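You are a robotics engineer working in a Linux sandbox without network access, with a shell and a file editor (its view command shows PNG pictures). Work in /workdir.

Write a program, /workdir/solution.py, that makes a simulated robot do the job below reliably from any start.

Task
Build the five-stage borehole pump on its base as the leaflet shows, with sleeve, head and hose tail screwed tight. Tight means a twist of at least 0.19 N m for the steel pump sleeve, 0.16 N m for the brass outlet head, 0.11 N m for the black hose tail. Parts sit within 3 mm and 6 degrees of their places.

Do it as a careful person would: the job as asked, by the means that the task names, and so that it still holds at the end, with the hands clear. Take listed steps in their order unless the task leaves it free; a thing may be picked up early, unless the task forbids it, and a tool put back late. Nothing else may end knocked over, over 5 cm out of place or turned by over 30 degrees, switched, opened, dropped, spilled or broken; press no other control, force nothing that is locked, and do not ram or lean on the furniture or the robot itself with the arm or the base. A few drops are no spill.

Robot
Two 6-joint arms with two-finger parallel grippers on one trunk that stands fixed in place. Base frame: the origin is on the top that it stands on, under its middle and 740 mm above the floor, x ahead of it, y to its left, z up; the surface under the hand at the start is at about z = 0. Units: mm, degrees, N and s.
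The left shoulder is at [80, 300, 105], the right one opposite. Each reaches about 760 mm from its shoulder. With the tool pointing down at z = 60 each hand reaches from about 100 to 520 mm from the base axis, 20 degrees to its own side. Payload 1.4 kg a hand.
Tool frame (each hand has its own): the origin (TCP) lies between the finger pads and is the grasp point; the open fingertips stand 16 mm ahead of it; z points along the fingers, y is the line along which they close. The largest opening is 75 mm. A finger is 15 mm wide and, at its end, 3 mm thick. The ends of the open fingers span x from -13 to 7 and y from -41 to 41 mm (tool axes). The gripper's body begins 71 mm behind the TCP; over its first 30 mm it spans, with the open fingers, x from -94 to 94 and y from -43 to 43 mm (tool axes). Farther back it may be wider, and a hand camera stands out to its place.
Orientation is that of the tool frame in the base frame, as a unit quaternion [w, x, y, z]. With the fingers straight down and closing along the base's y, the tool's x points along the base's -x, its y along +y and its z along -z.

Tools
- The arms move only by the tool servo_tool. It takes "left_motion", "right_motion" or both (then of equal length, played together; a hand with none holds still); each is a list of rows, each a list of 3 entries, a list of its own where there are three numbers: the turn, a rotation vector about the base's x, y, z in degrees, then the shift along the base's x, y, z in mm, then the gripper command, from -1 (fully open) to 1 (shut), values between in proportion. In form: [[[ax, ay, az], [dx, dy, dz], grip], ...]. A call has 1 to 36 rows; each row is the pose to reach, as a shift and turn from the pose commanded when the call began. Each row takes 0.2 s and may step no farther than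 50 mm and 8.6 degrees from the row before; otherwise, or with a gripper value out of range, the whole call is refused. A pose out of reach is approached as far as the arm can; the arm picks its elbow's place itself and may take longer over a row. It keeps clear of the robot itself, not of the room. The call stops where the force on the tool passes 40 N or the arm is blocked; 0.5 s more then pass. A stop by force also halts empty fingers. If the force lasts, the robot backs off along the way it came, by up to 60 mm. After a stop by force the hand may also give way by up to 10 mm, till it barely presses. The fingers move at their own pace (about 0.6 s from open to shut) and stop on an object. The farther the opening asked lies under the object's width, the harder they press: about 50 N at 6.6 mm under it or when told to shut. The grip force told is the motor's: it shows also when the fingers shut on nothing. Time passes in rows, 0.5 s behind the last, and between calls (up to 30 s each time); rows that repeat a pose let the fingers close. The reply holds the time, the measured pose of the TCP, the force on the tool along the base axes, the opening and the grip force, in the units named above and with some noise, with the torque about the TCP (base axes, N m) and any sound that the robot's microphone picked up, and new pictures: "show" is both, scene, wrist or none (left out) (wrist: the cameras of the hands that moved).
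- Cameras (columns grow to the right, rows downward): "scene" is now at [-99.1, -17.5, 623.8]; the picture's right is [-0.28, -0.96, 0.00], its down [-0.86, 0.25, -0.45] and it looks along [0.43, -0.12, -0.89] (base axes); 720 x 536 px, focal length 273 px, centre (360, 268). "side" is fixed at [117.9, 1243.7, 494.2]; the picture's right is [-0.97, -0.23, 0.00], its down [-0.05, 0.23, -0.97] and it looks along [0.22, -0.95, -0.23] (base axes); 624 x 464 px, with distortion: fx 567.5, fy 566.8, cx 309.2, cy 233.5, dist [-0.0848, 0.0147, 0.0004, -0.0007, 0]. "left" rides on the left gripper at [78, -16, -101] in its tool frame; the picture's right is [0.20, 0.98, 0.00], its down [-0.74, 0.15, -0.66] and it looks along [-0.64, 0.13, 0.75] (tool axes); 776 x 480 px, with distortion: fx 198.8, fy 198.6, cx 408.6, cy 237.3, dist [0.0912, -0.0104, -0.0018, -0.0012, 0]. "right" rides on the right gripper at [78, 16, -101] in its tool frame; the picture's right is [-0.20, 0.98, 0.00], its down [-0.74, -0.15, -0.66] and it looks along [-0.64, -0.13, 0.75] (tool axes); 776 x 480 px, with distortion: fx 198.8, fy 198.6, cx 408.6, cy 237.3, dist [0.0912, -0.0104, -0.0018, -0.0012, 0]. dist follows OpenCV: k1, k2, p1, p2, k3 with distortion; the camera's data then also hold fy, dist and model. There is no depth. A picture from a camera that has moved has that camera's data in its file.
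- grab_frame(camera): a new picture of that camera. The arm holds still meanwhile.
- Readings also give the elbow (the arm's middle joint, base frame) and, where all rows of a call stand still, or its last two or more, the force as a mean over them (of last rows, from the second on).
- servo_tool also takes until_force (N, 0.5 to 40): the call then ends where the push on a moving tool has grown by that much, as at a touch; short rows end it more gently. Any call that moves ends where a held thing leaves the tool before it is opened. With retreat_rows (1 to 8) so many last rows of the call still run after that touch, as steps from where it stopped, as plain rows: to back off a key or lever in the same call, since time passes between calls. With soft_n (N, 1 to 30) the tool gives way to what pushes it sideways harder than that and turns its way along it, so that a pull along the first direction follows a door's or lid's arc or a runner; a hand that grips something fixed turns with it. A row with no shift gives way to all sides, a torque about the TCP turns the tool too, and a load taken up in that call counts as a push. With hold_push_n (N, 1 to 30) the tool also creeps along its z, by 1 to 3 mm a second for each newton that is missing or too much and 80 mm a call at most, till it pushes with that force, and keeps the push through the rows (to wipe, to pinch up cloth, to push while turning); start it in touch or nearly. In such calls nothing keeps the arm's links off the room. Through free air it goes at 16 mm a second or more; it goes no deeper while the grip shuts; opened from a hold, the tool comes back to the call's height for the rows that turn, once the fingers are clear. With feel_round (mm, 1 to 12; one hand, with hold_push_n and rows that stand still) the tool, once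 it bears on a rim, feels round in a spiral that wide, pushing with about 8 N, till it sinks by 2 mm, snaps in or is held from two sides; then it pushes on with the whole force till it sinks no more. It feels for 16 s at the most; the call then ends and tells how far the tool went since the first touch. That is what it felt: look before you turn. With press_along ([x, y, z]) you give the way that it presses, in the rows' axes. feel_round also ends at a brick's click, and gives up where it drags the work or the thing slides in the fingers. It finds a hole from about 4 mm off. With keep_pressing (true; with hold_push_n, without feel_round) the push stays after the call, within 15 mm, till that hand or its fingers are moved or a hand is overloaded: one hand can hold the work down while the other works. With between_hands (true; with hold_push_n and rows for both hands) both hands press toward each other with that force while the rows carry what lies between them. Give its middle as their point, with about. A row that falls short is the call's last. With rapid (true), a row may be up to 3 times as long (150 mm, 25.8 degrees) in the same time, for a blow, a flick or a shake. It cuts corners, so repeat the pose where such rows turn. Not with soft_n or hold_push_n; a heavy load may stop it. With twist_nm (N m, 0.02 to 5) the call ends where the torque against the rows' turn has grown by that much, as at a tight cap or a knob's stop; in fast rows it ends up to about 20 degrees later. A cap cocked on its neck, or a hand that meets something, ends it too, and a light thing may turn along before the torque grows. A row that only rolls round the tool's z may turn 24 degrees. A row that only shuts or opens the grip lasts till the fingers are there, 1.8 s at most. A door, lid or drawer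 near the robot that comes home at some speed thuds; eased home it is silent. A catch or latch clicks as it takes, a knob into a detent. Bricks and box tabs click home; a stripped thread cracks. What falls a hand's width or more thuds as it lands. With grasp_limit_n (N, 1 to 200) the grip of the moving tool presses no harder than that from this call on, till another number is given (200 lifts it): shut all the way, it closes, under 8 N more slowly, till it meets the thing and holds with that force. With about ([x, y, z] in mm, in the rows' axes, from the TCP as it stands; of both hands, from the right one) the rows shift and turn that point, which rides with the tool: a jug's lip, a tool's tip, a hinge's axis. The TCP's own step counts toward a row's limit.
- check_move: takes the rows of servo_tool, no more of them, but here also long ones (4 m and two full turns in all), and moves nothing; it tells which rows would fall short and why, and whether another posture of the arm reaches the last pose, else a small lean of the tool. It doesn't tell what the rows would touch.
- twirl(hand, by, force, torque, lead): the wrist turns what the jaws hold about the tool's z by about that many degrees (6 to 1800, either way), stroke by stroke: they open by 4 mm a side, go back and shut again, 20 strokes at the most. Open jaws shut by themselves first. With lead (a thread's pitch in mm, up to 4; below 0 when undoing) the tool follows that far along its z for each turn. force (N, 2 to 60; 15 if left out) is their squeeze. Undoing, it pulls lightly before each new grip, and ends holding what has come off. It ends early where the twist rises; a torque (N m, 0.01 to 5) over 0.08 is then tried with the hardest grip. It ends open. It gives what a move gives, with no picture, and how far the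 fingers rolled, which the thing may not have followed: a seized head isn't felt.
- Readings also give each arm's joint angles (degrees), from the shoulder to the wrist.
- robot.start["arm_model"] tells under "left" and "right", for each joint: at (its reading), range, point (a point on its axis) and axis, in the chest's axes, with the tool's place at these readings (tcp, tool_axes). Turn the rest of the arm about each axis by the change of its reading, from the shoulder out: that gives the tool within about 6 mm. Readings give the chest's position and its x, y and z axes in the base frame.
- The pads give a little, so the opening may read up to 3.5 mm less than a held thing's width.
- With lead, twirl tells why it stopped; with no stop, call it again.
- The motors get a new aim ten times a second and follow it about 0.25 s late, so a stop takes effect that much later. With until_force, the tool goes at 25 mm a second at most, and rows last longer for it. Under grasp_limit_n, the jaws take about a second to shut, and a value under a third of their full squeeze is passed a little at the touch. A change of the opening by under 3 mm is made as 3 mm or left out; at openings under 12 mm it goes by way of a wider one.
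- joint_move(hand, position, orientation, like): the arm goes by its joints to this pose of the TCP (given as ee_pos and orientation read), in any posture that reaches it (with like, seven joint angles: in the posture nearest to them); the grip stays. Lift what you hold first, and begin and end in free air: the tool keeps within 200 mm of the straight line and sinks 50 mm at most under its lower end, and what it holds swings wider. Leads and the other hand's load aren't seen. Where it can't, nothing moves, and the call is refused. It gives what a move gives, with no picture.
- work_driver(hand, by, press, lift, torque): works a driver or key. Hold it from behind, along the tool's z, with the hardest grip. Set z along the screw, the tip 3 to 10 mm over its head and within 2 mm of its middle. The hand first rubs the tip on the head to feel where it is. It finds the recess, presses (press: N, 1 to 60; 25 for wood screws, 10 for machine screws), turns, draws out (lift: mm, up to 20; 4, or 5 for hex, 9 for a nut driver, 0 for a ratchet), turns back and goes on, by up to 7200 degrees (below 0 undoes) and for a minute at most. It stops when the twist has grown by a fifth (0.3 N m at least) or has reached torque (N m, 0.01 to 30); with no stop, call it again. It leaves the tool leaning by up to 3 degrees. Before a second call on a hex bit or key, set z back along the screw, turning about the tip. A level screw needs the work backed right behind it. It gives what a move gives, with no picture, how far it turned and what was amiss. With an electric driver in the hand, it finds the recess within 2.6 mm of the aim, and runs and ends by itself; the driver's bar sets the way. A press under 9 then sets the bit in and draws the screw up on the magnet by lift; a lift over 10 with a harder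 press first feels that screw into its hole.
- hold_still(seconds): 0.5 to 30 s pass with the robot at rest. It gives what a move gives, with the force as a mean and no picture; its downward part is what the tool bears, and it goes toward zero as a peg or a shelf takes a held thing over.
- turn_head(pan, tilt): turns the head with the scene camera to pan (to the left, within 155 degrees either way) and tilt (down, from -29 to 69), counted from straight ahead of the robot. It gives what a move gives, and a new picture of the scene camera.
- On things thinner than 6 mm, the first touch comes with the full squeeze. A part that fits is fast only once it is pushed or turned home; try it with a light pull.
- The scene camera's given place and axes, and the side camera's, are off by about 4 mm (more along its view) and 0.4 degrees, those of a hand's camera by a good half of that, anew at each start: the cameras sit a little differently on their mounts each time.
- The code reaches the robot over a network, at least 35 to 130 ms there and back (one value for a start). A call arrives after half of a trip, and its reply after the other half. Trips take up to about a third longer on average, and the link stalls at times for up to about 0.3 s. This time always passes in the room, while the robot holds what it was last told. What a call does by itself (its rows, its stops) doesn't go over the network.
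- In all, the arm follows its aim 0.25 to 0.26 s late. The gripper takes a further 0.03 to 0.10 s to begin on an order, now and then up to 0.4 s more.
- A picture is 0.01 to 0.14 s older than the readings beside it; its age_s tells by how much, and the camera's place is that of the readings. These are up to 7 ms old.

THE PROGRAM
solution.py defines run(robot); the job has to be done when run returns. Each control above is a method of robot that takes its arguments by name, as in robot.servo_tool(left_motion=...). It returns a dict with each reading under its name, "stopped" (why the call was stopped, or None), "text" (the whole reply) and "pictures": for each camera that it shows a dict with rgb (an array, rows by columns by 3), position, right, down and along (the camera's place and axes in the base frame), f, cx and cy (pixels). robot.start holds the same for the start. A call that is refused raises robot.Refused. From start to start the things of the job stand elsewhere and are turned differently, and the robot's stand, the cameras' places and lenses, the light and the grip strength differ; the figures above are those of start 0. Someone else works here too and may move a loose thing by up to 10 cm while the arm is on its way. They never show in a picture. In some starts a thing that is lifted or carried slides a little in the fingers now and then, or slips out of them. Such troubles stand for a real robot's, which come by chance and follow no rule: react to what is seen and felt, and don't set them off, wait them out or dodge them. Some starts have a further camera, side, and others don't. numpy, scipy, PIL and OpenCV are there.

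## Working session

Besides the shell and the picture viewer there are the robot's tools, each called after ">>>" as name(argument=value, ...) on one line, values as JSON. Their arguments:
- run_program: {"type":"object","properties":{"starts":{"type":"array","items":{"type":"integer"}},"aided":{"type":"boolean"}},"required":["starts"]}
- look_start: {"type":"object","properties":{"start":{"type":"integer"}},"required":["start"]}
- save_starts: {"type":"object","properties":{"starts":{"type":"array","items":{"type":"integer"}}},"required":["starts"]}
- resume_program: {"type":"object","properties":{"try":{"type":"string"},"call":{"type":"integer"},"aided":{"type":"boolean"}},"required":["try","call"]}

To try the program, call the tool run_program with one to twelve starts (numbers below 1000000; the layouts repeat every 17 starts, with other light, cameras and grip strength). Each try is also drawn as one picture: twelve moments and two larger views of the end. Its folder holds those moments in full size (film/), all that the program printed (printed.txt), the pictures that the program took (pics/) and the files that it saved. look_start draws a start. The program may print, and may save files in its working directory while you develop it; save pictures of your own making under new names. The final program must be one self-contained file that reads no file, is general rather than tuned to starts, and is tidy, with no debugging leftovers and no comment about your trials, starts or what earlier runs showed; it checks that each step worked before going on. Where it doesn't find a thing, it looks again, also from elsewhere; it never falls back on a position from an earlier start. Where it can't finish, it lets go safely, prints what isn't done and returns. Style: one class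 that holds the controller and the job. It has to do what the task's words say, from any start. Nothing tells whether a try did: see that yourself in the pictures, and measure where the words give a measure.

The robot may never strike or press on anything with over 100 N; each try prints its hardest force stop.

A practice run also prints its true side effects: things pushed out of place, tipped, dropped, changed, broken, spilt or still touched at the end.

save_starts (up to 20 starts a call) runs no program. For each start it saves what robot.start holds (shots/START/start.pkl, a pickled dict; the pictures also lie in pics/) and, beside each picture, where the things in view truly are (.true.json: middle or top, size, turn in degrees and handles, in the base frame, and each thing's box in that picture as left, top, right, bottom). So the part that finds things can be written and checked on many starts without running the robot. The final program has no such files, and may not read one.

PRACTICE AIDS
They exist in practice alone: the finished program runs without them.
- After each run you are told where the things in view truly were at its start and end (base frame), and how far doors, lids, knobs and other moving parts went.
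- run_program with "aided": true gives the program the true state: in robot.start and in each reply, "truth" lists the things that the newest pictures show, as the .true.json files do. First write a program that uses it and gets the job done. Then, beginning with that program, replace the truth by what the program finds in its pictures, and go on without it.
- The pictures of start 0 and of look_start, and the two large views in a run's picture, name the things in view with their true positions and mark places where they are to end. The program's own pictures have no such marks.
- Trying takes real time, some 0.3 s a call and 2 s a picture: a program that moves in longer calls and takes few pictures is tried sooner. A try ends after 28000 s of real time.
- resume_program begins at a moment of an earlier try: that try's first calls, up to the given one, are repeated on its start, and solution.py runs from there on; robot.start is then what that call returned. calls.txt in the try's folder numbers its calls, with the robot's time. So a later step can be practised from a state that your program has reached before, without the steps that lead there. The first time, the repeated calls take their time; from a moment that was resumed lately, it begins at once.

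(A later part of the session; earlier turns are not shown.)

```bash
cd /workdir/dev/src; cat a_geometry.py b_vision.py
```

```text
"""Builds the five-stage borehole pump with two arms, by model-based vision and gentle pushes."""
from contextlib import suppress
from functools import lru_cache
from itertools import islice, product
from types import SimpleNamespace

import cv2
import numpy as np
from scipy.optimize import least_squares
from scipy.spatial import cKDTree
from scipy.spatial.transform import Rotation

# ---------------------------------------------------------------- frames (mm, degrees)

UP = np.array([0.0, 0.0, 1.0])
inv = np.linalg.inv
norm = np.linalg.norm


def unit(vector):
    return vector / np.maximum(norm(vector, axis=-1, keepdims=True), 1e-9)


def rot(degrees):
    return cv2.Rodrigues(np.radians(np.asarray(degrees, float)))[0]


def rotvec(matrix):
    return np.degrees(Rotation.from_matrix(matrix[:3, :3]).as_rotvec())


def pose(place=(0, 0, 0), axes=np.eye(3)):
    frame = np.eye(4)
    frame[:3, :3], frame[:3, 3] = axes, place
    return frame


def spun(degrees):
    return pose(axes=rot(UP * degrees))


def apply(frame, points):
    return np.asarray(points) @ frame[:3, :3].T + frame[:3, 3]


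def nudged(frame, step):
    return pose(frame[:3, 3] + step[:3], rot(step[3:]) @ frame[:3, :3])


def offset(frame, start):
    """The shift and turn that nudge start onto frame."""
    return np.r_[frame[:3, 3] - start[:3, 3], rotvec(frame[:3, :3] @ start[:3, :3].T)]


def bearing(vector):
    return np.degrees(np.arctan2(vector[1], vector[0]))


def heading(degrees):
    return rot(UP * degrees)[:, 0]


def leaning(pitch):
    """Tool axes with the fingers down, tipped toward x by pitch."""
    return rot([0, -pitch, 0]) @ np.diag([-1.0, 1, -1])


def box(xs, ys, zs):
    return np.array([(x, y, z) for x in xs for y in ys for z in zs], float)


# ---------------------------------------------------------------- the parts

# Sections of the turned parts: radius, height, and whether that corner shows as an edge
# (1: always, 0: where it forms the silhouette, -1: never).
PROFILES = {
    "base": ((0, 7.6, 0), (40, 7.6, 0), (40, 21.5, 0), (32, 21.6, 1), (32, 30.9, 1), (26, 30.9, 0),
             (26, 57.7, 0), (26.6, 57.7, 1), (26.6, 68.5, 0), (26.5, 70.4, 1), (0, 70.4, 0)),
    "shaft": ((0, 0, 0), (5.6, 0, 0), (5.6, 92.6, 0), (3.95, 94.6, 0), (3.95, 106.9, 1), (0, 106.9, 0)),
    "strainer": ((28.4, 0, 0), (30, 0, 1), (30, 30, 1), (28.2, 30, 1)),
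    "impeller": ((5.8, 0, 0), (20, 0.8, 0), (21, 0.8, 1), (21, 8.4, 1), (10.9, 8.4, 1), (10.9, 4, 0), (8.4, 4, 0),
                 (8.4, 17.4, 1), (6.8, 18.8, 0), (5.5, 18.8, 0)),
    "diffuser": ((24.7, 0, 0), (27, 0, 1), (27, 17.5, 1), (25.4, 19, 0), (23.4, 19, 0), (23.4, 17, 0),
                 (11.5, 17, 0), (11.5, 19, 0), (9, 19, 1), (9, 12.7, 0), (24.5, 12.7, 0)),
    "spider": ((22.3, 0, -1), (27, 0, 1), (27, 10.7, 0), (26, 11.9, 0), (22, 11.9, 1)),
    "sleeve": ((28, 0, 1), (30, 0, 1), (30, 127, 1), (28, 127, 1)),
    "head": ((8, 0, 0), (25.9, 0, 0), (27.2, 1.3, 0), (27.2, 9.4, 0), (30, 9.4, 1), (30, 18.9, 1), (21.1, 27, 1),
             (16.7, 27, 0), (16.7, 37, 0), (15.7, 38, 0), (14.3, 38, 1), (14.3, 27, 0), (8, 27, 0)),
    "valve": ((0, 0, 0), (12, 0, 0), (12.9, 3.7, 1), (12.8, 5.7, 0), (5.9, 5.7, 0), (5.9, 24.6, 0), (4.6, 26, 0),
              (0, 26, 0)),
    "tail": ((17, 0, 0), (20.5, 0, 1), (20.5, 13, 0), (18.9, 16.4, 0), (9.9, 20, 0), (11.7, 22.4, -1), (10.5, 30, 0),
             (11.7, 30, -1), (10.2, 37.8, 0), (11.6, 37.8, -1), (9.9, 46, 0), (7.4, 46, 0), (7.4, 14, 0), (17, 11, 0)),
}

# Brightness, redness and yellowness against the bench's wood: lowest, highest, share of the outline.
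COLOURS = {
    "strainer": ((-1.0, -0.15, -0.18), (0.4, -0.03, -0.05), 0.55),
    "impeller": ((-2, 0.27, 0.3), (1, 0.8, 2.2), 0.8),
    "diffuser": ((-0.8, -0.25, -0.29), (0.25, -0.13, -0.17), 0.75),
    "spider": ((0.2, -0.2, -0.2), (1, -0.07, -0.06), 0.45),
    "sleeve": ((-0.7, -0.19, -0.21), (0.9, -0.04, -0.05), 0.65),
    "head": ((-1.1, -0.1, 0.2), (0.8, 0.22, 1.2), 0.75),
    "valve": ((-1.2, 0.55, -0.12), (0.3, 1.4, 0.25), 0.7),
    "tail": ((-1.8, -0.2, -0.25), (-0.55, -0.04, -0.08), 0.75),
    "wood": ((-0.6, -0.04, -0.04), (0.35, 0.04, 0.04), 1),
}

WEIGHTS = {"strainer": 0.5, "sleeve": 2.0, "head": 4.0}  # N

# The tilts, other than upright, at which a part can come to rest and look different.
TILTS = {"strainer": (90,), "impeller": (144, 180), "diffuser": (90, 180), "spider": (90,), "sleeve": (90,),
         "head": (90, 126, 180), "valve": (108,), "tail": (90, 108, 180)}

SHAFT_FOOT = 70.4
SHAFT_TOP = 177.3
BARE_BASE = (("base", 0), ("shaft", SHAFT_FOOT))


def height(kind):
    return max(z for _, z, _ in PROFILES[kind])


def radius(kind):
    return max(r for r, _, _ in PROFILES[kind])


def middle(kind, frame):
    return apply(frame, UP * height(kind) / 2)


def tilt_of(frame):
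    return np.degrees(np.arccos(np.clip(frame[2, 2], -1, 1)))


def rims(kind, frame):
    turn = np.linspace(0, 2 * np.pi, 24, endpoint=False)
    return apply(frame, [np.c_[r * np.cos(turn), r * np.sin(turn), 0 * turn + z] for r, z, _ in PROFILES[kind]])


def resting(kind, spot, tilt=0, toward=0):
    """The frame of a part that touches the bench with its middle over the spot and its top tipped toward a bearing."""
    frame = pose(axes=rot(UP * toward) @ rot([0, tilt, 0])) @ pose(-UP * height(kind) / 2)
    return pose((*spot[:2], -rims(kind, frame)[..., 2].min())) @ frame


def lies(kind):
    """The tilts and bearings at which a part can lie; the sleeve looks the same from both ends."""
    bearings = range(0, 180, 10) if kind == "sleeve" else range(0, 360, 15)
    return [(0, 0)] + [(tilt, toward) for tilt in TILTS[kind] for toward in (bearings if tilt < 180 else [0])]


@lru_cache(None)
def section(kind):
    """The part's section as a mask of 0.1 mm cells, a little shrunk."""
    corners = np.array(PROFILES[kind])[:, :2]
    grid = np.zeros((int(height(kind) * 10) + 41, int(radius(kind) * 10) + 21), np.uint8)
    cv2.fillPoly(grid, [np.round(corners * 10 + [0, 20]).astype(np.int32)], 1)
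    return cv2.erode(grid, np.ones((5, 5), np.uint8))


def covered(kind, points, eye):
    """Which of the points the part hides from the eye, all in the part's frame."""
    grid = section(kind)
    ray = unit(eye - points)
    half = np.array([grid.shape[1], grid.shape[1], grid.shape[0] / 2]) / 10
    slabs = (np.array([-half, half])[:, None] + UP * (half[2] - 2) - points) / np.where(abs(ray) < 1e-6, 1e-6, ray)
    near = np.maximum(slabs.min(0).max(1), 0)
    far = np.minimum(slabs.max(0).min(1), norm(eye - points, axis=1))
    steps = (near[:, None] + (far - near)[:, None] * np.linspace(0, 1, 80) ** 1.3).astype(np.float32)
    x, y, z = (10 * points.T).astype(np.float32)[..., None] + steps * (10 * ray.T).astype(np.float32)[..., None]
    return cv2.remap(grid, np.sqrt(x * x + y * y), z + 20, cv2.INTER_NEAREST).any(1) & (far > near)


def strokes(corners, spacing):
    """Points along a polyline, each followed by its tangent."""
    corners, rows = np.array(corners, float), []
    for first, last in zip(corners, corners[1:]):
        count = max(1, int(norm(last - first) / spacing))
        share = (np.arange(count)[:, None] + 0.5) / count
        rows.append(np.c_[first + share * (last - first), unit(last - first) + 0 * share])
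    return np.vstack(rows)


def circle(centre, size, spacing, start=0.0):
    turn = start + np.linspace(0, 2 * np.pi, max(8, int(2 * np.pi * size / spacing)), endpoint=False)
    out = np.c_[np.cos(turn), np.sin(turn), 0 * turn]
    return np.c_[centre + size * out, np.cross(UP, out)]


def outline(kind, eye, spacing):
    """Points and tangents of a part's rims and flanks, as seen from the eye."""
    profile, rows = PROFILES[kind], []
    toward, away = np.arctan2(eye[1], eye[0]), max(np.hypot(eye[0], eye[1]), 1e-6)
    for (r, z, shows), (r2, z2, _) in zip(profile, profile[1:]):
        grazing = (r + (r2 - r) * (eye[2] - z) / (z2 - z)) / away if z2 - z > 2.5 and r > 0 else 2
        for side in (-1, 1) if abs(grazing) < 1 else ():
            out = heading(np.degrees(toward + side * np.arccos(grazing)))
            rows.append(strokes([out * r + UP * z, out * r2 + UP * z2], spacing))
    corners = np.array(profile)[:, :2]
    for (r, z, shows), before, after in zip(profile, np.roll(corners, 1, 0), np.roll(corners, -1, 0)):
        (dr, dz), (dr2, dz2) = (r, z) - before, after - (r, z)
        if shows > 0 or shows == 0 and r > 0 and dr * dz2 > dz * dr2:
            ring = circle(UP * z, r, spacing, toward)
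            out, up = ring[:, :2] @ eye[:2] / r - r, eye[2] - z
            rows.append(ring if shows else ring[(out * dz - up * dr) * (out * dz2 - up * dr2) < 0])
    if kind == "base":
        rows += plate_outline(eye, spacing)
    return np.vstack(rows)


def plate_outline(eye, spacing):
    """The base's square plate with its label and four washers."""
    label = [(-52, 37.2, 7.5), (-44.5, 37.2, 7.5), (-44.5, -37.2, 7.5), (-52, -37.2, 7.5)]
    rows = [strokes(label + label[:1], spacing)]
    square = np.array([(1, 1, 0), (-1, 1, 0), (-1, -1, 0), (1, -1, 0)])
    for first, last in zip(square, np.roll(square, -1, 0)):
        level = UP * (0 if (first + last) @ eye / 2 > 57.5 else 7.5)
        rows.append(strokes([first * 57.5 + level, last * 57.5 + level], spacing))
        centre = first * 48 + UP * 8
        washer = circle(centre, 7.05, spacing)
        rows.append(washer[(washer[:, :2] - centre[:2]) @ unit((eye - centre)[:2]) > -2])
    return rows


def shape(shown, hiding=()):
    """An edge model of parts on one axis, each given as (kind, height of its foot)."""
    return SimpleNamespace(shown=tuple(shown), hiding=tuple(shown) + tuple(hiding), fixed=None)


def lone(kind):
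    return shape([(kind, 0)])


def edges(model, view, frame):
    """The model's visible edge points and their tangents, in its own frame."""
    if model.fixed is not None:
        return model.fixed
    eye = apply(inv(frame), view.frame[:3, 3])
    spacing = 2 * norm(eye) / view.focal[0]
    rows = np.vstack([outline(kind, eye - UP * z, spacing) + [0, 0, z, 0, 0, 0] for kind, z in model.shown])
    seen = np.ones(len(rows), bool)
    for kind, z in model.hiding:
        seen &= ~covered(kind, rows[:, :3] - UP * z, eye - UP * z)
    return rows[seen]


# ---------------------------------------------------------------- pictures


def make_view(picture, frame=None):
    if frame is None:
        axes = np.array([picture["right"], picture["down"], picture["along"]], float).T
        frame = pose(picture["position"], Rotation.from_matrix(axes).as_matrix())
    rgb = np.asarray(picture["rgb"], np.float32)
    dist = picture.get("dist")
    return SimpleNamespace(rgb=rgb, frame=frame, hidden=np.zeros(rgb.shape[:2], np.uint8), tones=None, field=None,
                           focal=np.array([picture["f"], picture.get("fy") or picture["f"]]),
                           centre=np.array([picture["cx"], picture["cy"]]),
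                           dist=np.zeros(5) if dist is None else np.array(dist, float))


def project(view, points):
    local = (np.asarray(points, float) - view.frame[:3, 3]) @ view.frame[:3, :3]
    depth = np.maximum(local[..., 2], 1.0)
    x, y = local[..., 0] / depth, local[..., 1] / depth
    k1, k2, p1, p2, k3 = view.dist
    r2 = np.minimum(x * x + y * y, 6.0)
    gain = 1 + r2 * (k1 + r2 * (k2 + r2 * k3)) + np.clip(2 * (p1 * y + p2 * x), -0.05, 0.05)
    return np.stack([x * gain + p2 * r2, y * gain + p1 * r2], -1) * view.focal + view.centre


def rays(view, pixels):
    matrix = np.array([[view.focal[0], 0, view.centre[0]], [0, view.focal[1], view.centre[1]], [0, 0, 1]])
    flat = cv2.undistortPointsIter(np.asarray(pixels, float).reshape(-1, 1, 2), matrix, view.dist, None, None,
                                   (cv2.TERM_CRITERIA_COUNT, 20, 0))[:, 0]
    return (np.c_[flat, np.ones(len(flat))] @ view.frame[:3, :3].T).reshape(np.shape(pixels)[:-1] + (3,))


def on_level(view, pixels, level):
    ray = rays(view, pixels)
    return view.frame[:3, 3] + ray * (level - view.frame[2, 3]) / np.minimum(ray[..., 2:], -1e-3)


def sample(image, pixels):
    flat = np.asarray(pixels, np.float32).reshape(len(pixels), -1, 2)
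    values = cv2.remap(image, flat, None, cv2.INTER_CUBIC, borderMode=cv2.BORDER_REPLICATE)
    return values.reshape(np.shape(pixels)[:-1] + image.shape[2:])


def cut(image, corner, size):
    """A window of the image, black where it overhangs."""
    shift = np.array([[1.0, 0, -corner[0]], [0, 1, -corner[1]]])
    return cv2.warpAffine(image, shift, tuple(map(int, size)), flags=cv2.INTER_NEAREST)


def visible(view, pixels):
    rows, columns = view.hidden.shape
    cells = np.clip(np.round(pixels).astype(int), 0, [columns - 1, rows - 1])
    inside = (pixels > 4).all(-1) & (pixels < [columns - 5, rows - 5]).all(-1)
    return inside & (view.hidden[cells[..., 1], cells[..., 0]] == 0)


def paint(mask, view, points, margin=0, corner=(0, 0), value=1):
    """Fills the picture of the points' convex hull, and margin pixels round it."""
    points = points[apply(inv(view.frame), points)[:, 2] > 5]
    if len(points) > 2:
        hull = cv2.convexHull(np.round(np.clip(project(view, points) - corner, -9999, 9999)).astype(np.int32))
        cv2.fillConvexPoly(mask, hull, value)
        if margin:
            cv2.polylines(mask, [hull], True, value, 2 * margin)


def paint_part(mask, view, kind, frame, margin=0, corner=(0, 0), value=1):
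    rings = rims(kind, frame)
    for pair in zip(rings, rings[1:]):
        paint(mask, view, np.vstack(pair), margin, corner, value)


def tones(view):
    """Brightness, redness and yellowness of each pixel, as log ratios to the bench's wood."""
    if view.tones is None:
        log = np.log(view.rgb + 8)
        raw = np.dstack([log.mean(2), log[..., 0] - log[..., 1], log[..., 1] - log[..., 2]])
        pixels = project(view, np.mgrid[100:600:10, -560:500:10, 0:1].reshape(3, -1).T)
        pixels = pixels[visible(view, pixels)]
        seen = sample(raw, pixels) if len(pixels) > 50 else raw[::9, ::9].reshape(-1, 3)
        wood = np.array([4.8, 0.19, 0.2])
        for band in (0.09, 0.06, 0.04):
            like = (abs(seen - wood)[:, 1:] < band).all(1)
            wood = np.median(seen[like], 0) if like.sum() > 10 else wood
        view.tones = raw - wood.astype(np.float32)
    return view.tones


def coloured(view, kind):
    low, high = np.array(COLOURS[kind][:2], np.float32)
    beyond = np.maximum(np.maximum(low - tones(view), tones(view) - high), 0) / np.float32([0.1, 0.02, 0.02])
    return np.exp(-(beyond ** 2).sum(2))


def own_colour(view, kind):
    return coloured(view, kind) * (view.hidden == 0) * (1 - 0.7 * coloured(view, "wood"))


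def likeness(view, kind, frame):
    """How much of the part's colour shows within its outline, 1 being the usual share."""
    inside = np.zeros_like(view.hidden)
    paint_part(inside, view, kind, frame)
    inside = inside > view.hidden
    return own_colour(view, kind)[inside].sum() / max(inside.sum(), 1) / COLOURS[kind][2]


def direction_code(double):
    fourfold = double ** 2
    return np.stack([double.real, double.imag, fourfold.real, fourfold.imag], -1).astype(np.float32) / 2 ** 0.5


def edge_field(view):
    """The picture's thin edges, each with its direction coded in four channels."""
    if view.field is None:
        image = cv2.GaussianBlur(tones(view) * np.float32([1, 1.5, 1.5]), (0, 0), 0.6)
        dx, dy = (cv2.Scharr(image, -1, *order, scale=1 / 32) for order in ((1, 0), (0, 1)))
        double = (dx * dx - dy * dy).sum(2) + 2j * (dx * dy).sum(2)
        power = abs(double) + 1e-9
        rows, columns = np.indices(power.shape, np.float32)
        across = np.sqrt(double / power).astype(np.complex64)
        beside = np.maximum(*(cv2.remap(power, columns + step.real, rows + step.imag, cv2.INTER_LINEAR)
                              for step in (across, -across)))
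        strength = power / (power + 0.035 ** 2) * np.minimum(power / (beside + 1e-9), 1) ** 2 * (view.hidden == 0)
        view.field = cv2.GaussianBlur(direction_code(double / power) * strength[..., None], (0, 0), 0.6)
    return view.field


# ---------------------------------------------------------------- fitting models to pictures


def in_picture(view, rows, frame):
    """Of the edge points that the view shows: places, pixels and normals."""
    points = apply(frame, rows[:, :3])
    pixels = project(view, points)
    along = unit(project(view, points + 0.05 * rows[:, 3:] @ frame[:3, :3].T) - pixels)
    shown = visible(view, pixels)
    return points[shown], pixels[shown], along[shown][:, ::-1] * [1, -1]


def nearest_edges(view, pixels, normals, reach):
    """How far along each normal the best colour edge lies, and how clear it is (0 to 1)."""
    offsets = np.arange(-np.ceil(reach) - 1, np.ceil(reach) + 1.1, 0.5)
    along = normals[:, ::-1] * [1, -1]
    spots = (pixels[:, None, None] + offsets[:, None, None] * normals[:, None, None]
             + np.array([-1, 0, 1])[:, None] * along[:, None, None])
    colours = sample(view.rgb, spots).mean(2)
    change = colours[:, 2:] - colours[:, :-2]
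    grey = change.mean(2, keepdims=True)
    slope = np.sqrt(grey[..., 0] ** 2 + 2 * ((change - grey) ** 2).sum(2))
    left, mid, right = slope[:, :-2], slope[:, 1:-1], slope[:, 2:]
    place = offsets[2:-2] + 0.25 * np.clip((right - left) / np.maximum(2 * mid - left - right, 1e-6), -1, 1)
    clear = mid ** 2 / (mid ** 2 + 6.0 ** 2) * ((mid >= left) & (mid > right))
    best = np.argmax(clear * mid ** 0.3 * np.exp(-(place / reach) ** 2), 1)
    index = np.arange(len(pixels))
    return place[index, best], clear[index, best]


def fit(view, model, frame, prior, slack, reaches=(2.5, 2, 1.5, 1.5)):
    """Moves a model's frame till its edges lie on the picture's. slack: its likely offset from prior, per axis."""
    stiff = np.diag(1 / np.array(slack, float) ** 2)
    for k, reach in enumerate(reaches):
        if k % 2 == 0:
            rows = edges(model, view, frame)
        points, pixels, normals = in_picture(view, rows, frame)
        if len(points) < 8:
            return SimpleNamespace(frame=prior, score=0.0, weight=stiff, loose=np.eye(6))
        gap, clear = nearest_edges(view, pixels, normals, reach)
        pull = ((project(view, points + 0.01 * np.eye(3)[:, None]) - pixels) * normals).sum(2).T / 0.01
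        slopes = np.c_[pull, np.radians(np.cross(points - frame[:3, 3], pull))]
        drift, step = offset(frame, prior), np.zeros(6)
        for width in (1.0, 0.7, 0.5, 0.5):
            trust = 2 * clear / (1 + ((gap - slopes @ step) / (width * reach)) ** 2) ** 2
            weight = slopes.T @ (trust[:, None] * slopes) + stiff
            step = np.linalg.solve(weight, slopes.T @ (trust * gap) - stiff @ drift)
        frame = nudged(frame, step)
    score = np.sum(clear * np.exp(-((gap - slopes @ step) / 0.8) ** 2)) / max(len(gap), min(0.3 * len(rows), 60))
    loose = np.linalg.cholesky(inv(slopes.T @ slopes / len(gap) + 2 * stiff))
    return SimpleNamespace(frame=frame, score=score, weight=weight, loose=loose)


def match_map(view, model, frame, reach):
    """How well the model's edges match for each shift in the picture, up to reach pixels."""
    rows = edges(model, view, frame)
    _, pixels, normals = in_picture(view, rows, frame)
    if len(pixels) < 8:
        return np.zeros((2 * reach + 1, 2 * reach + 1), np.float32)
    cells = np.round(pixels).astype(int)
    corner, size = cells.min(0), np.ptp(cells, axis=0) + 1
    stencil = np.zeros((size[1], size[0], 4), np.float32)
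    np.add.at(stencil, tuple((cells - corner).T[::-1]), direction_code((normals @ [1, 1j]) ** 2))
    window = cut(edge_field(view), corner - reach, size + 2 * reach)
    return cv2.matchTemplate(window, stencil, cv2.TM_CCORR) / max(len(pixels), 0.6 * len(rows))


def find(view, model, prior, slack, turns=(np.zeros(3),), tries=4):
    """Searches round the prior frame for a model and fits the best matches."""
    anchor = edges(model, view, prior)[:, :3].mean(0)
    eye, sight = view.frame[:3, 3], apply(prior, anchor) - view.frame[:3, 3]
    far, spread = norm(sight), 2.5 * max(slack[:3])
    reach = int(spread / far * view.focal[0] * 1.2) + 2
    depths = 0 if slack[2] < 1 else min(int(spread / far / 0.025), 5)
    trials = []
    for turn in turns:
        for depth in np.arange(-depths, depths + 1) * 0.025:
            trial = pose(sight * depth) @ nudged(prior, np.r_[0, 0, 0, turn])
            _, score, _, place = cv2.minMaxLoc(match_map(view, model, trial, reach))
            spot = apply(trial, anchor)
            ray = unit(rays(view, project(view, spot) + place - reach))
            length = (spot - eye)[2] / ray[2] if slack[2] < 1 else norm(spot - eye)
            trials.append((score, pose(eye + ray * length - spot) @ trial))
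    trials.sort(key=lambda trial: -trial[0])

    def merit(found):
        return found.score - 0.004 * np.sum((offset(found.frame, prior) / slack) ** 2)

    best = max((fit(view, model, frame, prior, slack) for _, frame in trials[:3] + [(0, prior)]), key=merit)
    chance = np.random.default_rng(0)
    for _ in range(tries):  # parallel edges can trap a fit, so start again a few pixels off
        start = nudged(best.frame, best.loose @ chance.normal(size=6) * chance.uniform(0.5, 1.3))
        best = max(best, fit(view, model, start, prior, slack, (4, 3, 2, 1.5, 1.5)), key=merit)
    return best


def find_base(view):
    """The pump's base in a scene picture, or None."""
    brass = cv2.blur(coloured(view, "head"), (7, 7)) > 0.5
    _, _, stats, centres = cv2.connectedComponentsWithStats(brass.astype(np.uint8))
    spots = [on_level(view, centre, 55) * [1, 1, 0] for centre in centres[1:][stats[1:, 4] > 40]]
    yaws = UP * np.arange(-20, 21, 5)[:, None]
    found = [find(view, shape(BARE_BASE), pose(spot), [12, 12, 0.1, 0.1, 0.1, 10], yaws)
             for spot in spots if 150 < spot[0] < 560 and abs(spot[1]) < 450]
    best = max(found, key=lambda result: result.score, default=None)
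    return best.frame if best and best.score > 0.4 else None


def bare_wood(view):
    """Where the picture shows the bench's top, without specks of like colour elsewhere."""
    wood = (cv2.blur(coloured(view, "wood"), (3, 3)) > 0.4) & (view.hidden == 0)
    _, labels, stats, _ = cv2.connectedComponentsWithStats(wood.astype(np.uint8))
    return wood & (stats[labels, 4] > 400)


def find_furniture(view):
    """A mask of the big things round the bench in a scene picture, and posts along their fronts.

    The posts are stepped, as the one such thing within reach is the leaflet's stand, which leans back.
    """
    size = int(0.135 * view.focal[0]) | 1
    other = ~bare_wood(view) & (view.hidden == 0)
    big = cv2.morphologyEx(other.astype(np.uint8), cv2.MORPH_OPEN, np.ones((size, size), np.uint8))
    rows, columns = np.nonzero((big[:-1] > big[1:]) & (np.arange(big.shape[1]) % 6 == 0))
    fronts = on_level(view, np.c_[columns, rows], 0) if len(rows) else np.zeros((0, 3))
    return big, [(x + back, y, 25, top) for x, y, _ in fronts if 250 < x < 850 and abs(y) < 750
                 for back, top in ((30, 50), (45, 260))]


def colour_map(view, kind, colour, clutter, frame, reach):
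    """The part's colour inside its outline less the clutter round it, for each shift."""
    pixels = np.clip(project(view, rims(kind, frame).reshape(-1, 3)), -100, 900)
    corner, size = pixels.min(0).astype(int) - 8, np.ptp(pixels, axis=0).astype(int) + 18
    inside = np.zeros(size[::-1], np.uint8)
    paint_part(inside, view, kind, frame, corner=corner)
    rim = cv2.dilate(inside, np.ones((13, 13), np.uint8)) - cv2.dilate(inside, np.ones((5, 5), np.uint8))
    within, around = (cv2.matchTemplate(cut(image, corner - reach, size + 2 * reach),
                                        np.float32(mask / max(mask.sum(), 1)), cv2.TM_CCORR)
                      for image, mask in ((colour, inside), (clutter, rim)))
    return np.minimum(within / COLOURS[kind][2], 1) - 1.5 * np.maximum(around - 0.25, 0)


def spot_parts(view, kind, region, clutter, any_way_up):
    """Likely parts of this kind on the bench, within a region of the picture."""
    colour = own_colour(view, kind)
    size = int(1.2 * radius(kind) * view.focal[0] / view.frame[2, 3]) | 1
    share = cv2.blur(colour, (size, size)) * region * (cv2.blur(clutter, (4 * size + 1,) * 2) < 0.75)
    found = []
    for _ in range(20):
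        _, most, _, pixel = cv2.minMaxLoc(share)
        if most < 0.33 * COLOURS[kind][2]:
            break
        cv2.circle(share, pixel, size + 1, 0, -1)
        reach, trials = int(size * max(1, height(kind) / radius(kind) / 2)) + 2, []
        for lie in lies(kind) if any_way_up else [(0, 0)]:
            level = middle(kind, resting(kind, (0, 0), *lie))[2]
            frame = resting(kind, on_level(view, pixel, level), *lie)
            scores = colour_map(view, kind, colour, clutter, frame, reach)
            scores += 1.5 * match_map(view, lone(kind), frame, reach)
            _, score, _, place = cv2.minMaxLoc(scores)
            frame = resting(kind, on_level(view, np.add(pixel, place) - reach, level), *lie)
            trials.append(SimpleNamespace(kind=kind, frame=frame, score=score))
        found.append(max(trials, key=lambda trial: trial.score))
        paint_part(share, view, kind, found[-1].frame, value=0)
    return found


def find_part(view, kind, frame, slack, turns=(np.zeros(3),)):
    """Searches round a frame for a part, turning it about its middle."""
    centre = pose(UP * height(kind) / 2)
    found = find(view, shape([(kind, -centre[2, 3])]), frame @ centre, slack, turns)
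    return SimpleNamespace(kind=kind, frame=found.frame @ inv(centre), score=found.score)
```

```bash
cd /workdir/dev/src; cat c_arm.py; sed -n 1,330p d_job.py
```

```text
# ---------------------------------------------------------------- the arms

FRICTION_LAG = np.array([0.36, 0.06, 0.97, 1.08, 0.75, 0.64])  # degrees that each unloaded joint trails its command
STIFFNESS = np.radians([80, 80, 80, 10, 10, 10]) * 1000  # N mm a degree
PARKED = np.array([-15.0, -45, 100, 55, 90, 0])
PAD = np.array([1.0, 0, 8])  # where the pads take hold, in the tool frame
FULL_OPENING = 75.0

# A finger's outline as the hand's camera sees it: x, thickness, z.
FINGER_EDGE = np.array([(-30.7, 0.6, -16), (-15.2, -0.2, 2.1), (-3.9, -0.2, 14.2), (5.9, 0, 14.7),
                        (6.9, 2.3, 14.3), (7.05, 7.1, -12.8), (7.2, 12.05, -25.3)])
FINGER_KNEE = np.vstack([box([7.2], [0, 7.2], [-13]), box([-31], [0, 7.2], [-16])])
FINGER_BLOCKS = (np.vstack([box([7, -4], [0, 2.5], [14.7]), box([-15], [0], [2]), FINGER_KNEE]),
                 np.vstack([FINGER_KNEE, box([7.5, -45], [0, 24], [-50]), box([7.5, -94], [0, 24], [-62])]))
BODY_BLOCKS = (box([-94, -48, -2], [-68, -23, 23, 68], [-62, -100]), box([-74, -14], [-30, 30], [-100, -150, -200]))


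def make_arm(name, start):
    model = start["arm_model"][name]
    chest = pose(start["chest position"], Rotation.from_matrix(np.transpose(start["chest axes"])).as_matrix())
    real = norm(model["axis"], axis=1) > 0.5
    tool = pose(model["tcp"], Rotation.from_matrix(np.transpose(model["tool_axes"])).as_matrix())
    arm = SimpleNamespace(name=name, real=real, zero=np.array(model["at"])[real], tool=chest @ tool,
                          limits=np.array(model["range"])[real], points=apply(chest, np.array(model["point"])[real]),
                          axes=unit(np.array(model["axis"])[real]) @ chest[:3, :3].T,
                          offsets=np.zeros(6), shift=np.zeros(3), sights=[],
                          local=np.zeros(3), grip=-1.0, held=None)
    read_arm(arm, start)
    arm.aim = arm.joints.copy()
    arm.mount = inv(chain(arm, arm.joints)[0]) @ make_view(start["pictures"][name]).frame
    return arm


def read_arm(arm, reply):
    """Takes the joint angles from the tool's pose, which is told more finely than they are."""
    angles = np.array(reply[arm.name + "_joint angles"])[arm.real]
    axes = Rotation.from_quat(np.roll(reply[arm.name + "_orientation"], -1)).as_matrix()
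    exact = solve(arm, pose(reply[arm.name + "_ee_pos"], axes), angles)
    arm.joints = angles if exact is None or abs(exact - angles).max() > 1 else exact
    arm.opening = reply[arm.name + "_opening"]
    arm.force, arm.moment = np.array(reply[arm.name + "_force"]), np.array(reply[arm.name + "_moment"])


def chain(arm, joints):
    """The tool's frame, and each joint's place and axis, by the arm's own model."""
    frame, places, axes = np.eye(4), [], []
    for point, axis, turn in zip(arm.points, arm.axes, joints - arm.zero):
        places.append(frame[:3, :3] @ point + frame[:3, 3])
        axes.append(frame[:3, :3] @ axis)
        turned = rot(axis * turn)
        frame = frame @ pose(point - turned @ point, turned)
    return frame @ arm.tool, np.array(places), np.array(axes)


def solve(arm, target, joints):
    for _ in range(20):
        tool, places, axes = chain(arm, joints)
        error = np.r_[target[:3, 3] - tool[:3, 3], 200 * cv2.Rodrigues(target[:3, :3] @ tool[:3, :3].T)[0][:, 0]]
        if norm(error) < 0.03:
            return joints
        slopes = np.c_[np.cross(axes, tool[:3, 3] - places), 200 * axes].T
        step = np.degrees(np.linalg.solve(slopes.T @ slopes + 25 * np.eye(6), slopes.T @ error))
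        joints = joints + step * min(1, 30 / abs(step).max())
    return None


def tool_at(arm, joints=None):
    """Where the tool truly is at these readings."""
    return pose(arm.shift + arm.local) @ chain(arm, (arm.joints if joints is None else joints) + arm.offsets)[0]


def joints_for(arm, target, near=None, margin=4.0):
    """The readings at which the tool is truly at the target, or None if it is out of reach."""
    if near is None:
        wrist = apply(target, (-44, 0, -166)) - arm.points[0]
        if not 60 < norm(wrist[:2]) < 600:
            return None
        near = np.array([bearing(wrist) * np.sign(arm.axes[0][2]), 10, 100, 30, 90, 0])
    joints = solve(arm, pose(-arm.shift - arm.local) @ target, near + arm.offsets)
    if joints is None:
        return None
    joints = joints - arm.offsets
    inside = (joints > arm.limits[:, 0] + margin).all() and (joints < arm.limits[:, 1] - margin).all()
    return joints if inside and joints[2] > 20 + margin else None


def command_for(arm, joints, sense):
    """The command that leaves the joints here, after moving in that sense."""
    tool, places, axes = chain(arm, joints)
    lag = FRICTION_LAG + [0, 0.003 * norm((places[4] - places[1])[:2]), 0, 0, 0, 0]
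    weight = WEIGHTS.get(arm.held.kind, 0) if arm.held else 0
    return joints + lag * sense + np.cross(axes, tool[:3, 3] - places)[:, 2] * weight / STIFFNESS


def calibrate(arm):
    """Fits the joints' offsets to where the hand's camera was found to be."""
    def misfit(guess):
        arm.offsets, arm.shift = guess[:6], np.r_[guess[6:], 0]
        errors = [root @ offset(seen, tool_at(arm, joints) @ arm.mount @ anchor)
                  for joints, anchor, seen, root in arm.sights]
        return np.r_[np.concatenate(errors), guess / [1.5, 1.5, 1.5, 4, 4, 4, 10, 10]]

    misfit(least_squares(misfit, np.r_[arm.offsets, arm.shift[:2]], loss="soft_l1", f_scale=2).x)


def hand_blocks(arm, opening):
    """Convex blocks that make up the hand, in the tool frame; the camera and its stalk come last."""
    fingers = [block * [1, side, 1] + [0, side * opening / 2, 0] for block in FINGER_BLOCKS for side in (-1, 1)]
    camera = apply(arm.mount, box([-14, 14], [-14, 14], [-32, 4]))
    stalk = np.vstack([apply(arm.mount, box([-6, 6], [-6, 6], [-20])), box([-20], [-8, 8], [-135, -115])])
    return fingers + list(BODY_BLOCKS) + [camera, stalk]


def link_blocks(arm):
    """Blocks round the arm's foot and links, in the base frame."""
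    places = chain(arm, arm.joints + arm.offsets)[1] + arm.shift
    ball = 48 * unit(box([-1, 0, 1], [-1, 0, 1], [-1, 0, 1]))
    foot = places[0] * [1, 1, 0]
    links = [np.vstack([first + ball, last + ball]) for first, last in zip(places, places[1:])]
    return links + [foot + box([-42, 42], [-105, 105], [0, 20])]


def arm_points(arm, joints, opening):
    """Points on the hand, on what it holds and on the links."""
    tool, places, _ = chain(arm, joints + arm.offsets)
    points = [apply(tool, hand_points(arm, opening))]
    spine = [*np.linspace(places[2], places[3], 4), places[4]]
    points += [place + 45 * np.vstack([np.eye(3), -np.eye(3)]) for place in spine]
    if arm.held:
        points.append(rims(arm.held.kind, tool @ arm.held.frame)[:, ::3].reshape(-1, 3))
    return np.vstack(points) + arm.shift


def filled(block):
    """The block's corners and points between them."""
    return np.vstack([block[:, None] * share + block * (1 - share) for share in (0, 0.25, 0.5)]).reshape(-1, 3)


@lru_cache(None)
def sparse(corners):
    points = filled(np.reshape(corners, (-1, 3)))
    return np.vstack([np.reshape(corners, (-1, 3)), points[np.unique(points // 22, axis=0, return_index=True)[1]]])


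def hand_points(arm, opening):
    return np.vstack([sparse(tuple(block.ravel())) for block in hand_blocks(arm, round(opening))])


def clearance(points, posts):
    """The least gap between the points and upright posts, given as x, y, radius, top."""
    beside = norm(points[:, None, :2] - posts[:, :2], axis=2) - posts[:, 2]
    above = points[:, 2:] - posts[:, 3]
    return np.where((beside > 0) & (above > 0), np.hypot(beside, above), np.maximum(beside, above)).min()


# ---------------------------------------------------------------- the job

STAGE = 19.0
HEXAGON_TOP = 162.5
# The leaflet's steps: each part, and the height of its foot in the finished pump.
STEPS = ([("strainer", 31.0)]
         + [(kind, SHAFT_FOOT + STAGE * k) for k in range(5) for kind in ("impeller", "diffuser")]
         + [("spider", SHAFT_FOOT + 5 * STAGE), ("sleeve", 60.5), ("head", 180.0), ("valve", 206.5), ("tail", 207.0)])
SEATS = dict(STEPS)

# How each part is held for fitting: the pads' height on it, its width there, and the tool's pitches, best first.
GRIPS = {
    "strainer": (26, 60, (44, 38, 50, 30)),
    "impeller": (18, 16.5, (40, 34, 48, 28)),
    "diffuser": (14, 54, (42, 36, 48, 30)),
    "spider": (11, 54, (40, 34, 48, 28)),
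    "sleeve": (62, 60, (60, 70, 80, 90, 100, 110)),
    "head": (22, 60, (44, 38, 52, 32)),
    "valve": (23, 12, (40, 34, 48)),
    "tail": (33, 23, (44, 36, 52)),
}
# The height at which a part that has fallen over is taken by its full width.
WAISTS = {"strainer": 15, "impeller": 4, "diffuser": 7, "spider": 5, "head": 14, "valve": 4, "tail": 7}
# The pads' heights and pitches at which a sleeve that is hemmed in can be taken by one end.
SLEEVE_ENDS = ((105, 45), (105, 60), (105, 75), (22, 105), (22, 120), (22, 135))
# How each threaded part is turned: the pads' height, its width there, the squeeze (N), the twist asked for (N m).
THREADS = {"sleeve": (108, 60, 32, 0.19), "head": (21.5, 60, 32, 0.16), "tail": (13, 41, 40, 0.11)}
RUNS = {"sleeve": 5.0, "head": 4.0, "tail": 4.0}  # how far each sinks as it is screwed home
THREAD_TURNS = 3.0
HARDEST = 200  # lifts the limit on the squeeze
CLOSE_LOOK = 3.0  # the score of a part that a hand's camera has seen from near by
# Joint moves that lift the hand, as a way round what stands on the bench.
DETOURS = np.array([(0, 0, 0, 0, 0, 0), (0, -7, 0, 0, 0, 0), (0, -15, 0, 0, 0, 0), (0, -25, 20, 0, 0, 0),
                    (0, -28, 0, 0, 0, 0), (0, -45, 25, 0, 0, 0)], float)
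SWINGS = (0, 30, -30, 60, -60, 80, -80, 120, -120, 95, -95, 108, -108)  # of the hand, from pointing outward
BENCH = np.mgrid[100:600:10, -520:530:10, 0:1].transpose(1, 2, 3, 0)[:, :, 0].astype(float)


def hold(pads, pitch):
    """The tool's frame in the frame of the part that it holds."""
    return pose(UP * pads - leaning(pitch) @ PAD, leaning(pitch))


def end_for_end(kind):
    return pose(UP * height(kind), rot([180, 0, 0]))


def squared(frame):
    """A held part's frame in the tool's, with its axis put midway between the pads and parallel to them."""
    axis = unit(frame[:3, 2] * [1, 0, 1])
    return pose(frame[:3, 3] * [1, 0, 1], np.c_[np.cross([0, 1, 0], axis), [0, 1, 0], axis])


def jaws(opening):
    return float(np.clip(1 - 2 * opening / FULL_OPENING, -1, 1))


def fallen(part):
    return part.kind != "sleeve" and tilt_of(part.frame) > 55


def grounded(part):
    """The part's frame, moved up or down till it touches the bench."""
    return pose(-UP * rims(part.kind, part.frame)[..., 2].min()) @ part.frame


def footprint(part):
    """Upright posts that enclose a loose part."""
    kind = part.kind
    count = 1 + int(np.ceil((height(kind) * norm(part.frame[:2, 2]) - 1) / 26))
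    spots = apply(part.frame, UP * np.linspace(0, height(kind), count)[:, None])
    return [(*spot[:2], radius(kind) + 2, rims(kind, part.frame)[..., 2].max()) for spot in spots]


def off_bench(points, hand):
    """Whether the hand's points, as placed, keep the fingertips and the bulk of the hand off the bench."""
    return points[:, 2].min() > 1 and points[hand[:, 2] < -30, 2].min() > 7


def sits(part, level):
    return abs(part.frame[2, 3] - level) < 2.8 and tilt_of(part.frame) < 4


def fused(measures, frame, slack):
    """The shift and turn from a frame that best agree with some measures of it, each a frame and its weight."""
    weight, pull = np.diag(1 / np.array(slack) ** 2), np.zeros(6)
    for seen, trust in filter(None, measures):
        weight, pull = weight + trust, pull + trust @ offset(seen, frame)
    return np.linalg.solve(weight, pull)


class PumpBuilder:
    def __init__(self, robot):
        self.robot = robot
        self.arms = [make_arm(name, robot.start) for name in ("left", "right")]
        self.base = None
        self.built = list(BARE_BASE)  # what is known to sit on the pump, each with the height of its foot
        self.in_doubt = False  # the next part may be on the pump already
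        self.reversed = False  # the sleeve has proved to be on upside down
        self.top_end = None  # which way the sleeve's top points on the bench, once that is known
        self.parts = []  # the loose parts on the bench
        self.furniture = []
        self.bare = np.zeros(BENCH.shape[:2])  # how far round each spot the bench shows bare
        self.dropped = set()  # kinds of part that may lie any way up
        self.misses = []  # where a part was expected and not seen
        self.failures = []  # joints from which a grasp failed

    # ------------------------------------------------------------ moving

    def call(self, tool, **arguments):
        try:
            return getattr(self.robot, tool)(**arguments)
        except self.robot.Refused as reason:
            raise RuntimeError(f"the robot refused: {reason}") from reason

    def play(self, commands, **options):
        """Sends each arm its list of joint commands as tool rows. False if the robot stopped early."""
        count = max(len(rows) for _, rows in commands)
        tracks = [np.array([arm.aim] + rows + rows[-1:] * (count - len(rows))) for arm, rows in commands]
        pieces = np.ones(count, int)
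        for (arm, _), track in zip(commands, tracks):
            tools = [chain(arm, joints)[0] for joints in track]
            steps = np.array([offset(last, first) for first, last in zip(tools, tools[1:])])
            need = np.maximum(norm(steps[:, :3], axis=1) / 45, norm(steps[:, 3:], axis=1) / 7.8)
            pieces = np.maximum(pieces, np.ceil(need).astype(int))
        tracks = [np.vstack([np.linspace(*ends, n + 1)[1:] for *ends, n in zip(track, track[1:], pieces)])
                  for track in tracks]
        return all(self.send([(arm, track[first:first + 36]) for (arm, _), track in zip(commands, tracks)], options)
                   for first in range(0, pieces.sum(), 36))

    def send(self, commands, options):
        """Makes one call of the servo, and checks that what the hands held is still there."""
        motions = {}
        for arm, rows in commands:
            steps = [offset(chain(arm, joints)[0], chain(arm, arm.aim)[0]) for joints in rows]
            motions[arm.name + "_motion"] = [[step[3:].tolist(), step[:3].tolist(), arm.grip] for step in steps]
        reply = self.call("servo_tool", **motions, **options)
        for arm in self.arms:
            read_arm(arm, reply)
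        for arm, rows in commands:
            arm.aim = command_for(arm, arm.joints, 0) if reply["stopped"] else rows[-1]
        for arm in self.arms:
            if arm.held and arm.opening < arm.held.width - 4.5:
                self.dropped.add(arm.held.kind)
                self.in_doubt |= self.at_pump(tool_at(arm), 80)
                arm.held = None
                raise RuntimeError("a part slipped out of the fingers")
        return not reply["stopped"]

    def drive(self, paths, pace=32.0, touching=False):
        """Moves arms through joint waypoints at pace mm a row, leading each joint by its friction.

        In free air, what an arm falls short by is learnt as its sag. False if an arm didn't get there.
        """
        commands, senses = [], []
        for arm, path in paths:
            rows, last, reached, sense = [], arm.joints, arm.joints, np.zeros(6)
            for goal in path:
                moves = abs(goal - reached) > 0.15
                sense = np.where(moves, np.sign(goal - reached), sense)
                reached = np.where(moves, goal, reached)
                step = offset(chain(arm, goal)[0], chain(arm, last)[0])
                count = int(max(norm(step[:3]), 5 * norm(step[3:]), 4 * abs(goal - last).max()) / pace) + 1
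                shares = list(np.arange(1, count + 1) / count)
                if goal is path[-1] and pace > 12:
                    shares.insert(-1, 1 - 0.3 / count)
                rows += [command_for(arm, last + (goal - last) * share, sense) for share in shares]
                last = goal
            commands.append((arm, rows + rows[-1:]))
            senses.append(sense)
        done = self.play(commands)
        for (arm, path), sense in zip(paths, senses) if done and not touching else ():
            miss = path[-1] - arm.joints
            if abs(miss).max() > 4:
                arm.aim, done = command_for(arm, arm.joints, 0), False
            else:
                arm.aim = arm.aim - (0.7 * miss - 0.5 * np.clip(miss, -0.35, 0.35)) * (sense != 0)
        return done

    def glide(self, arm, *targets, pace=16.0, touching=False):
        """Takes the tool along straight lines through the targets. False if it can't."""
        path, last, joints = [], tool_at(arm), arm.joints
        for target in targets:
            step = offset(target, last)
            count = int(max(norm(step[:3]) / 25, norm(step[3:]) / 8)) + 1
            for k in range(1, count + 1):
                joints = joints_for(arm, nudged(last, step * k / count), joints, margin=1.5)
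                if joints is None:
                    return False
                path.append(joints)
            last = target
        return self.drive([(arm, path)], pace, touching)

    def set_jaws(self, arm, opening, **options):
        """Eases the joints where they stand and moves the fingers."""
        arm.grip = jaws(opening)
        self.play([(arm, [command_for(arm, arm.joints, 0)] * (5 if options else 3))], **options)

    def posts(self, without=None):
        """Everything that stands on the bench, as upright posts."""
        posts = [(0, 0, 55, 700)] + self.furniture
        for x, y, _ in (arm.points[0] + arm.shift for arm in self.arms):
            posts += [(x, y, 62, 165), (x, y - 70, 47, 70), (x, y + 70, 47, 70)]
        if self.base is not None:
            spot = self.base[:2, 3]
            posts += [(x, y, 19, 12) for x, y, _ in apply(self.base, box(*[[-44, -15, 15, 44]] * 2, [0]))]
            posts += [(*spot, 41, 32), (*spot, 33, SHAFT_FOOT)]
            posts += [(*spot, radius(kind) + 1, z + height(kind)) for kind, z in self.built[1:]]
        return np.array(posts + [post for part in self.parts if part is not without for post in footprint(part)])

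    def other(self, arm):
        return self.arms[arm is self.arms[0]]

    def obstacles(self, arm, without=None):
        other = self.other(arm)
        return self.posts(without), cKDTree(arm_points(other, other.joints, FULL_OPENING))

    def room(self, arm, joints, obstacles, opening=None):
        """The least gap round the arm at these joints."""
        points = arm_points(arm, joints, arm.opening if opening is None else opening)
        posts, other = obstacles
        apart = other.query(points, distance_upper_bound=90)[0].min()
        return min(clearance(points, posts), points[:, 2].min() + 15, apart - 25)

    def route(self, arm, goal):
        """The shortest of a few ways to the goal that keeps clear of everything."""
        obstacles, start = self.obstacles(arm), arm.joints
        enough = min(22, self.room(arm, start, obstacles) - 1, self.room(arm, goal, obstacles) - 1)
        ways = [[start, start + out, goal + back, goal] for out in DETOURS for back in DETOURS]
        ways = [np.clip(way, arm.limits[:, 0] + 1, arm.limits[:, 1] - 1) for way in ways]
        widest, path = -np.inf, []
        for way in sorted(ways, key=lambda way: norm(np.diff(way, axis=0), axis=1).sum()):
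            legs = [(first, last) for first, last in zip(way, way[1:]) if abs(last - first).max() > 0]
            least = np.inf
            for first, last in legs:
                for joints in np.linspace(first, last, int(abs(last - first).max() / 3) + 2)[1:]:
                    least = min(least, self.room(arm, joints, obstacles))
                    if least <= widest:
                        break
            if least > widest:
                widest, path = least, [last for _, last in legs]
            if least >= enough:
                break
        return path or [goal]

    def travel(self, arm, goal):
        """Moves to the goal, going on once more if the arm falls short. False if it doesn't get there."""
        return any(self.drive([(arm, self.route(arm, goal))]) for _ in range(2))

    def park(self, *arms):
        for arm in arms or sorted(self.arms, key=lambda arm: abs(arm.joints - PARKED).max()):
            if abs(arm.joints - PARKED).max() > 4:
                self.travel(arm, PARKED)

    # ------------------------------------------------------------ looking

    def look(self, arm=None):
        """A new picture of a hand's camera or the scene's, with the robot masked out."""
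        name = arm.name if arm else "scene"
        picture = self.call("grab_frame", camera=name)["pictures"][name]
        view = make_view(picture, tool_at(arm) @ arm.mount if arm else None)
        for other in self.arms:
            blocks = [apply(tool_at(other), filled(block)) for block in hand_blocks(other, other.opening)]
            for block in blocks[:-2] if other is arm else blocks + link_blocks(other):
                paint(view.hidden, view, block, 2)
        return view

    def find_fingers(self, arm):
        """Corrects the camera's mount by where it sees the fingers."""
        view = self.look(arm)
        view.frame, view.hidden = arm.mount, 0 * view.hidden
        sides = [strokes(FINGER_EDGE * [1, side, 1] + [0, side * arm.opening / 2, 0], 1.2) for side in (-1, 1)]
        found = find(view, SimpleNamespace(fixed=np.vstack(sides)), np.eye(4), [2.5, 2.5, 2.5, 0.05, 0.05, 0.05])
        if found.score > 0.5:
            arm.mount = inv(found.frame) @ arm.mount

    def facing(self, arm):
        return bearing(self.base[:3, 3] - arm.points[0])

    def nearest_first(self, spot):
        return sorted(self.arms, key=lambda arm: norm(arm.points[0] - spot))

    def peer(self, arm, spot, back, level, pitch, swing=0, enough=25):
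        """Takes the hand to where its camera sees the spot, if it can stand there with enough room."""
        toward, obstacles = bearing(spot - arm.points[0]) + swing, self.obstacles(arm)
        for more in (0, 8, 16):
            axes = rot(UP * toward) @ leaning(pitch + more)
            joints = joints_for(arm, pose(spot - back * heading(toward) + UP * level, axes))
            if joints is not None and self.room(arm, joints, obstacles) > enough:
                return self.travel(arm, joints)
        return False

    def learn_arm(self, arm):
        """Looks at the base from several poses, to find how far the arm's joints are off their readings."""
        looks = [(150, 170, 30, 0), (80, 130, 42, -35), (80, 130, 42, 35), (200, 75, 30, 0), (70, 110, 55, 0),
                 (75, 195, 32, 0), (170, 200, 30, 25), (170, 200, 30, -25), (110, 200, 35, 0)]
        anchor, model = self.base @ pose(UP * 50), shape([(kind, z - 50) for kind, z in BARE_BASE])
        for look in looks:
            if len(arm.sights) >= 6 or not self.peer(arm, self.base[:3, 3], *look, enough=20 if arm.sights else 45):
                continue
            view = self.look(arm)
            for part in self.parts:
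                paint_part(view.hidden, view, part.kind, part.frame)
            if len(arm.sights) < 2:
                found = find(view, model, anchor, [18, 18, 18, 5, 5, 5], box(*[[-5, 0, 5]] * 3), 12)
            else:
                found = find(view, model, anchor, [6, 6, 6, 2, 2, 2], tries=8)
            if found.score > 0.44:
                spread = inv(found.weight) + np.diag([1, 1, 1, 0.3, 0.3, 0.3]) ** 2
                root = np.linalg.cholesky(inv(spread)).T
                arm.sights.append((arm.joints, inv(view.frame) @ found.frame, anchor, root))
                calibrate(arm)
        self.park(arm)

    def remaining(self):
        return STEPS[len(self.built) - len(BARE_BASE):]

    def loose(self, kind):
        return [part for part in self.parts if part.kind == kind]

    def forget(self, part):
        self.parts = [other for other in self.parts if other is not part]

    def survey(self, arm=None):
        """Brings the map of loose parts up to date from a new picture; what that doesn't show stays as it was."""
        view = self.look(arm)
        for kind, z in self.built:
            paint_part(view.hidden, view, kind, self.base @ pose(UP * z), 1)
        paint(view.hidden, view, apply(self.base, box([-57, 57], [-57, 57], [0, 8])))
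        paint(view.hidden, view, box([-60, 50], [-50, 50], [0, 50]))
```

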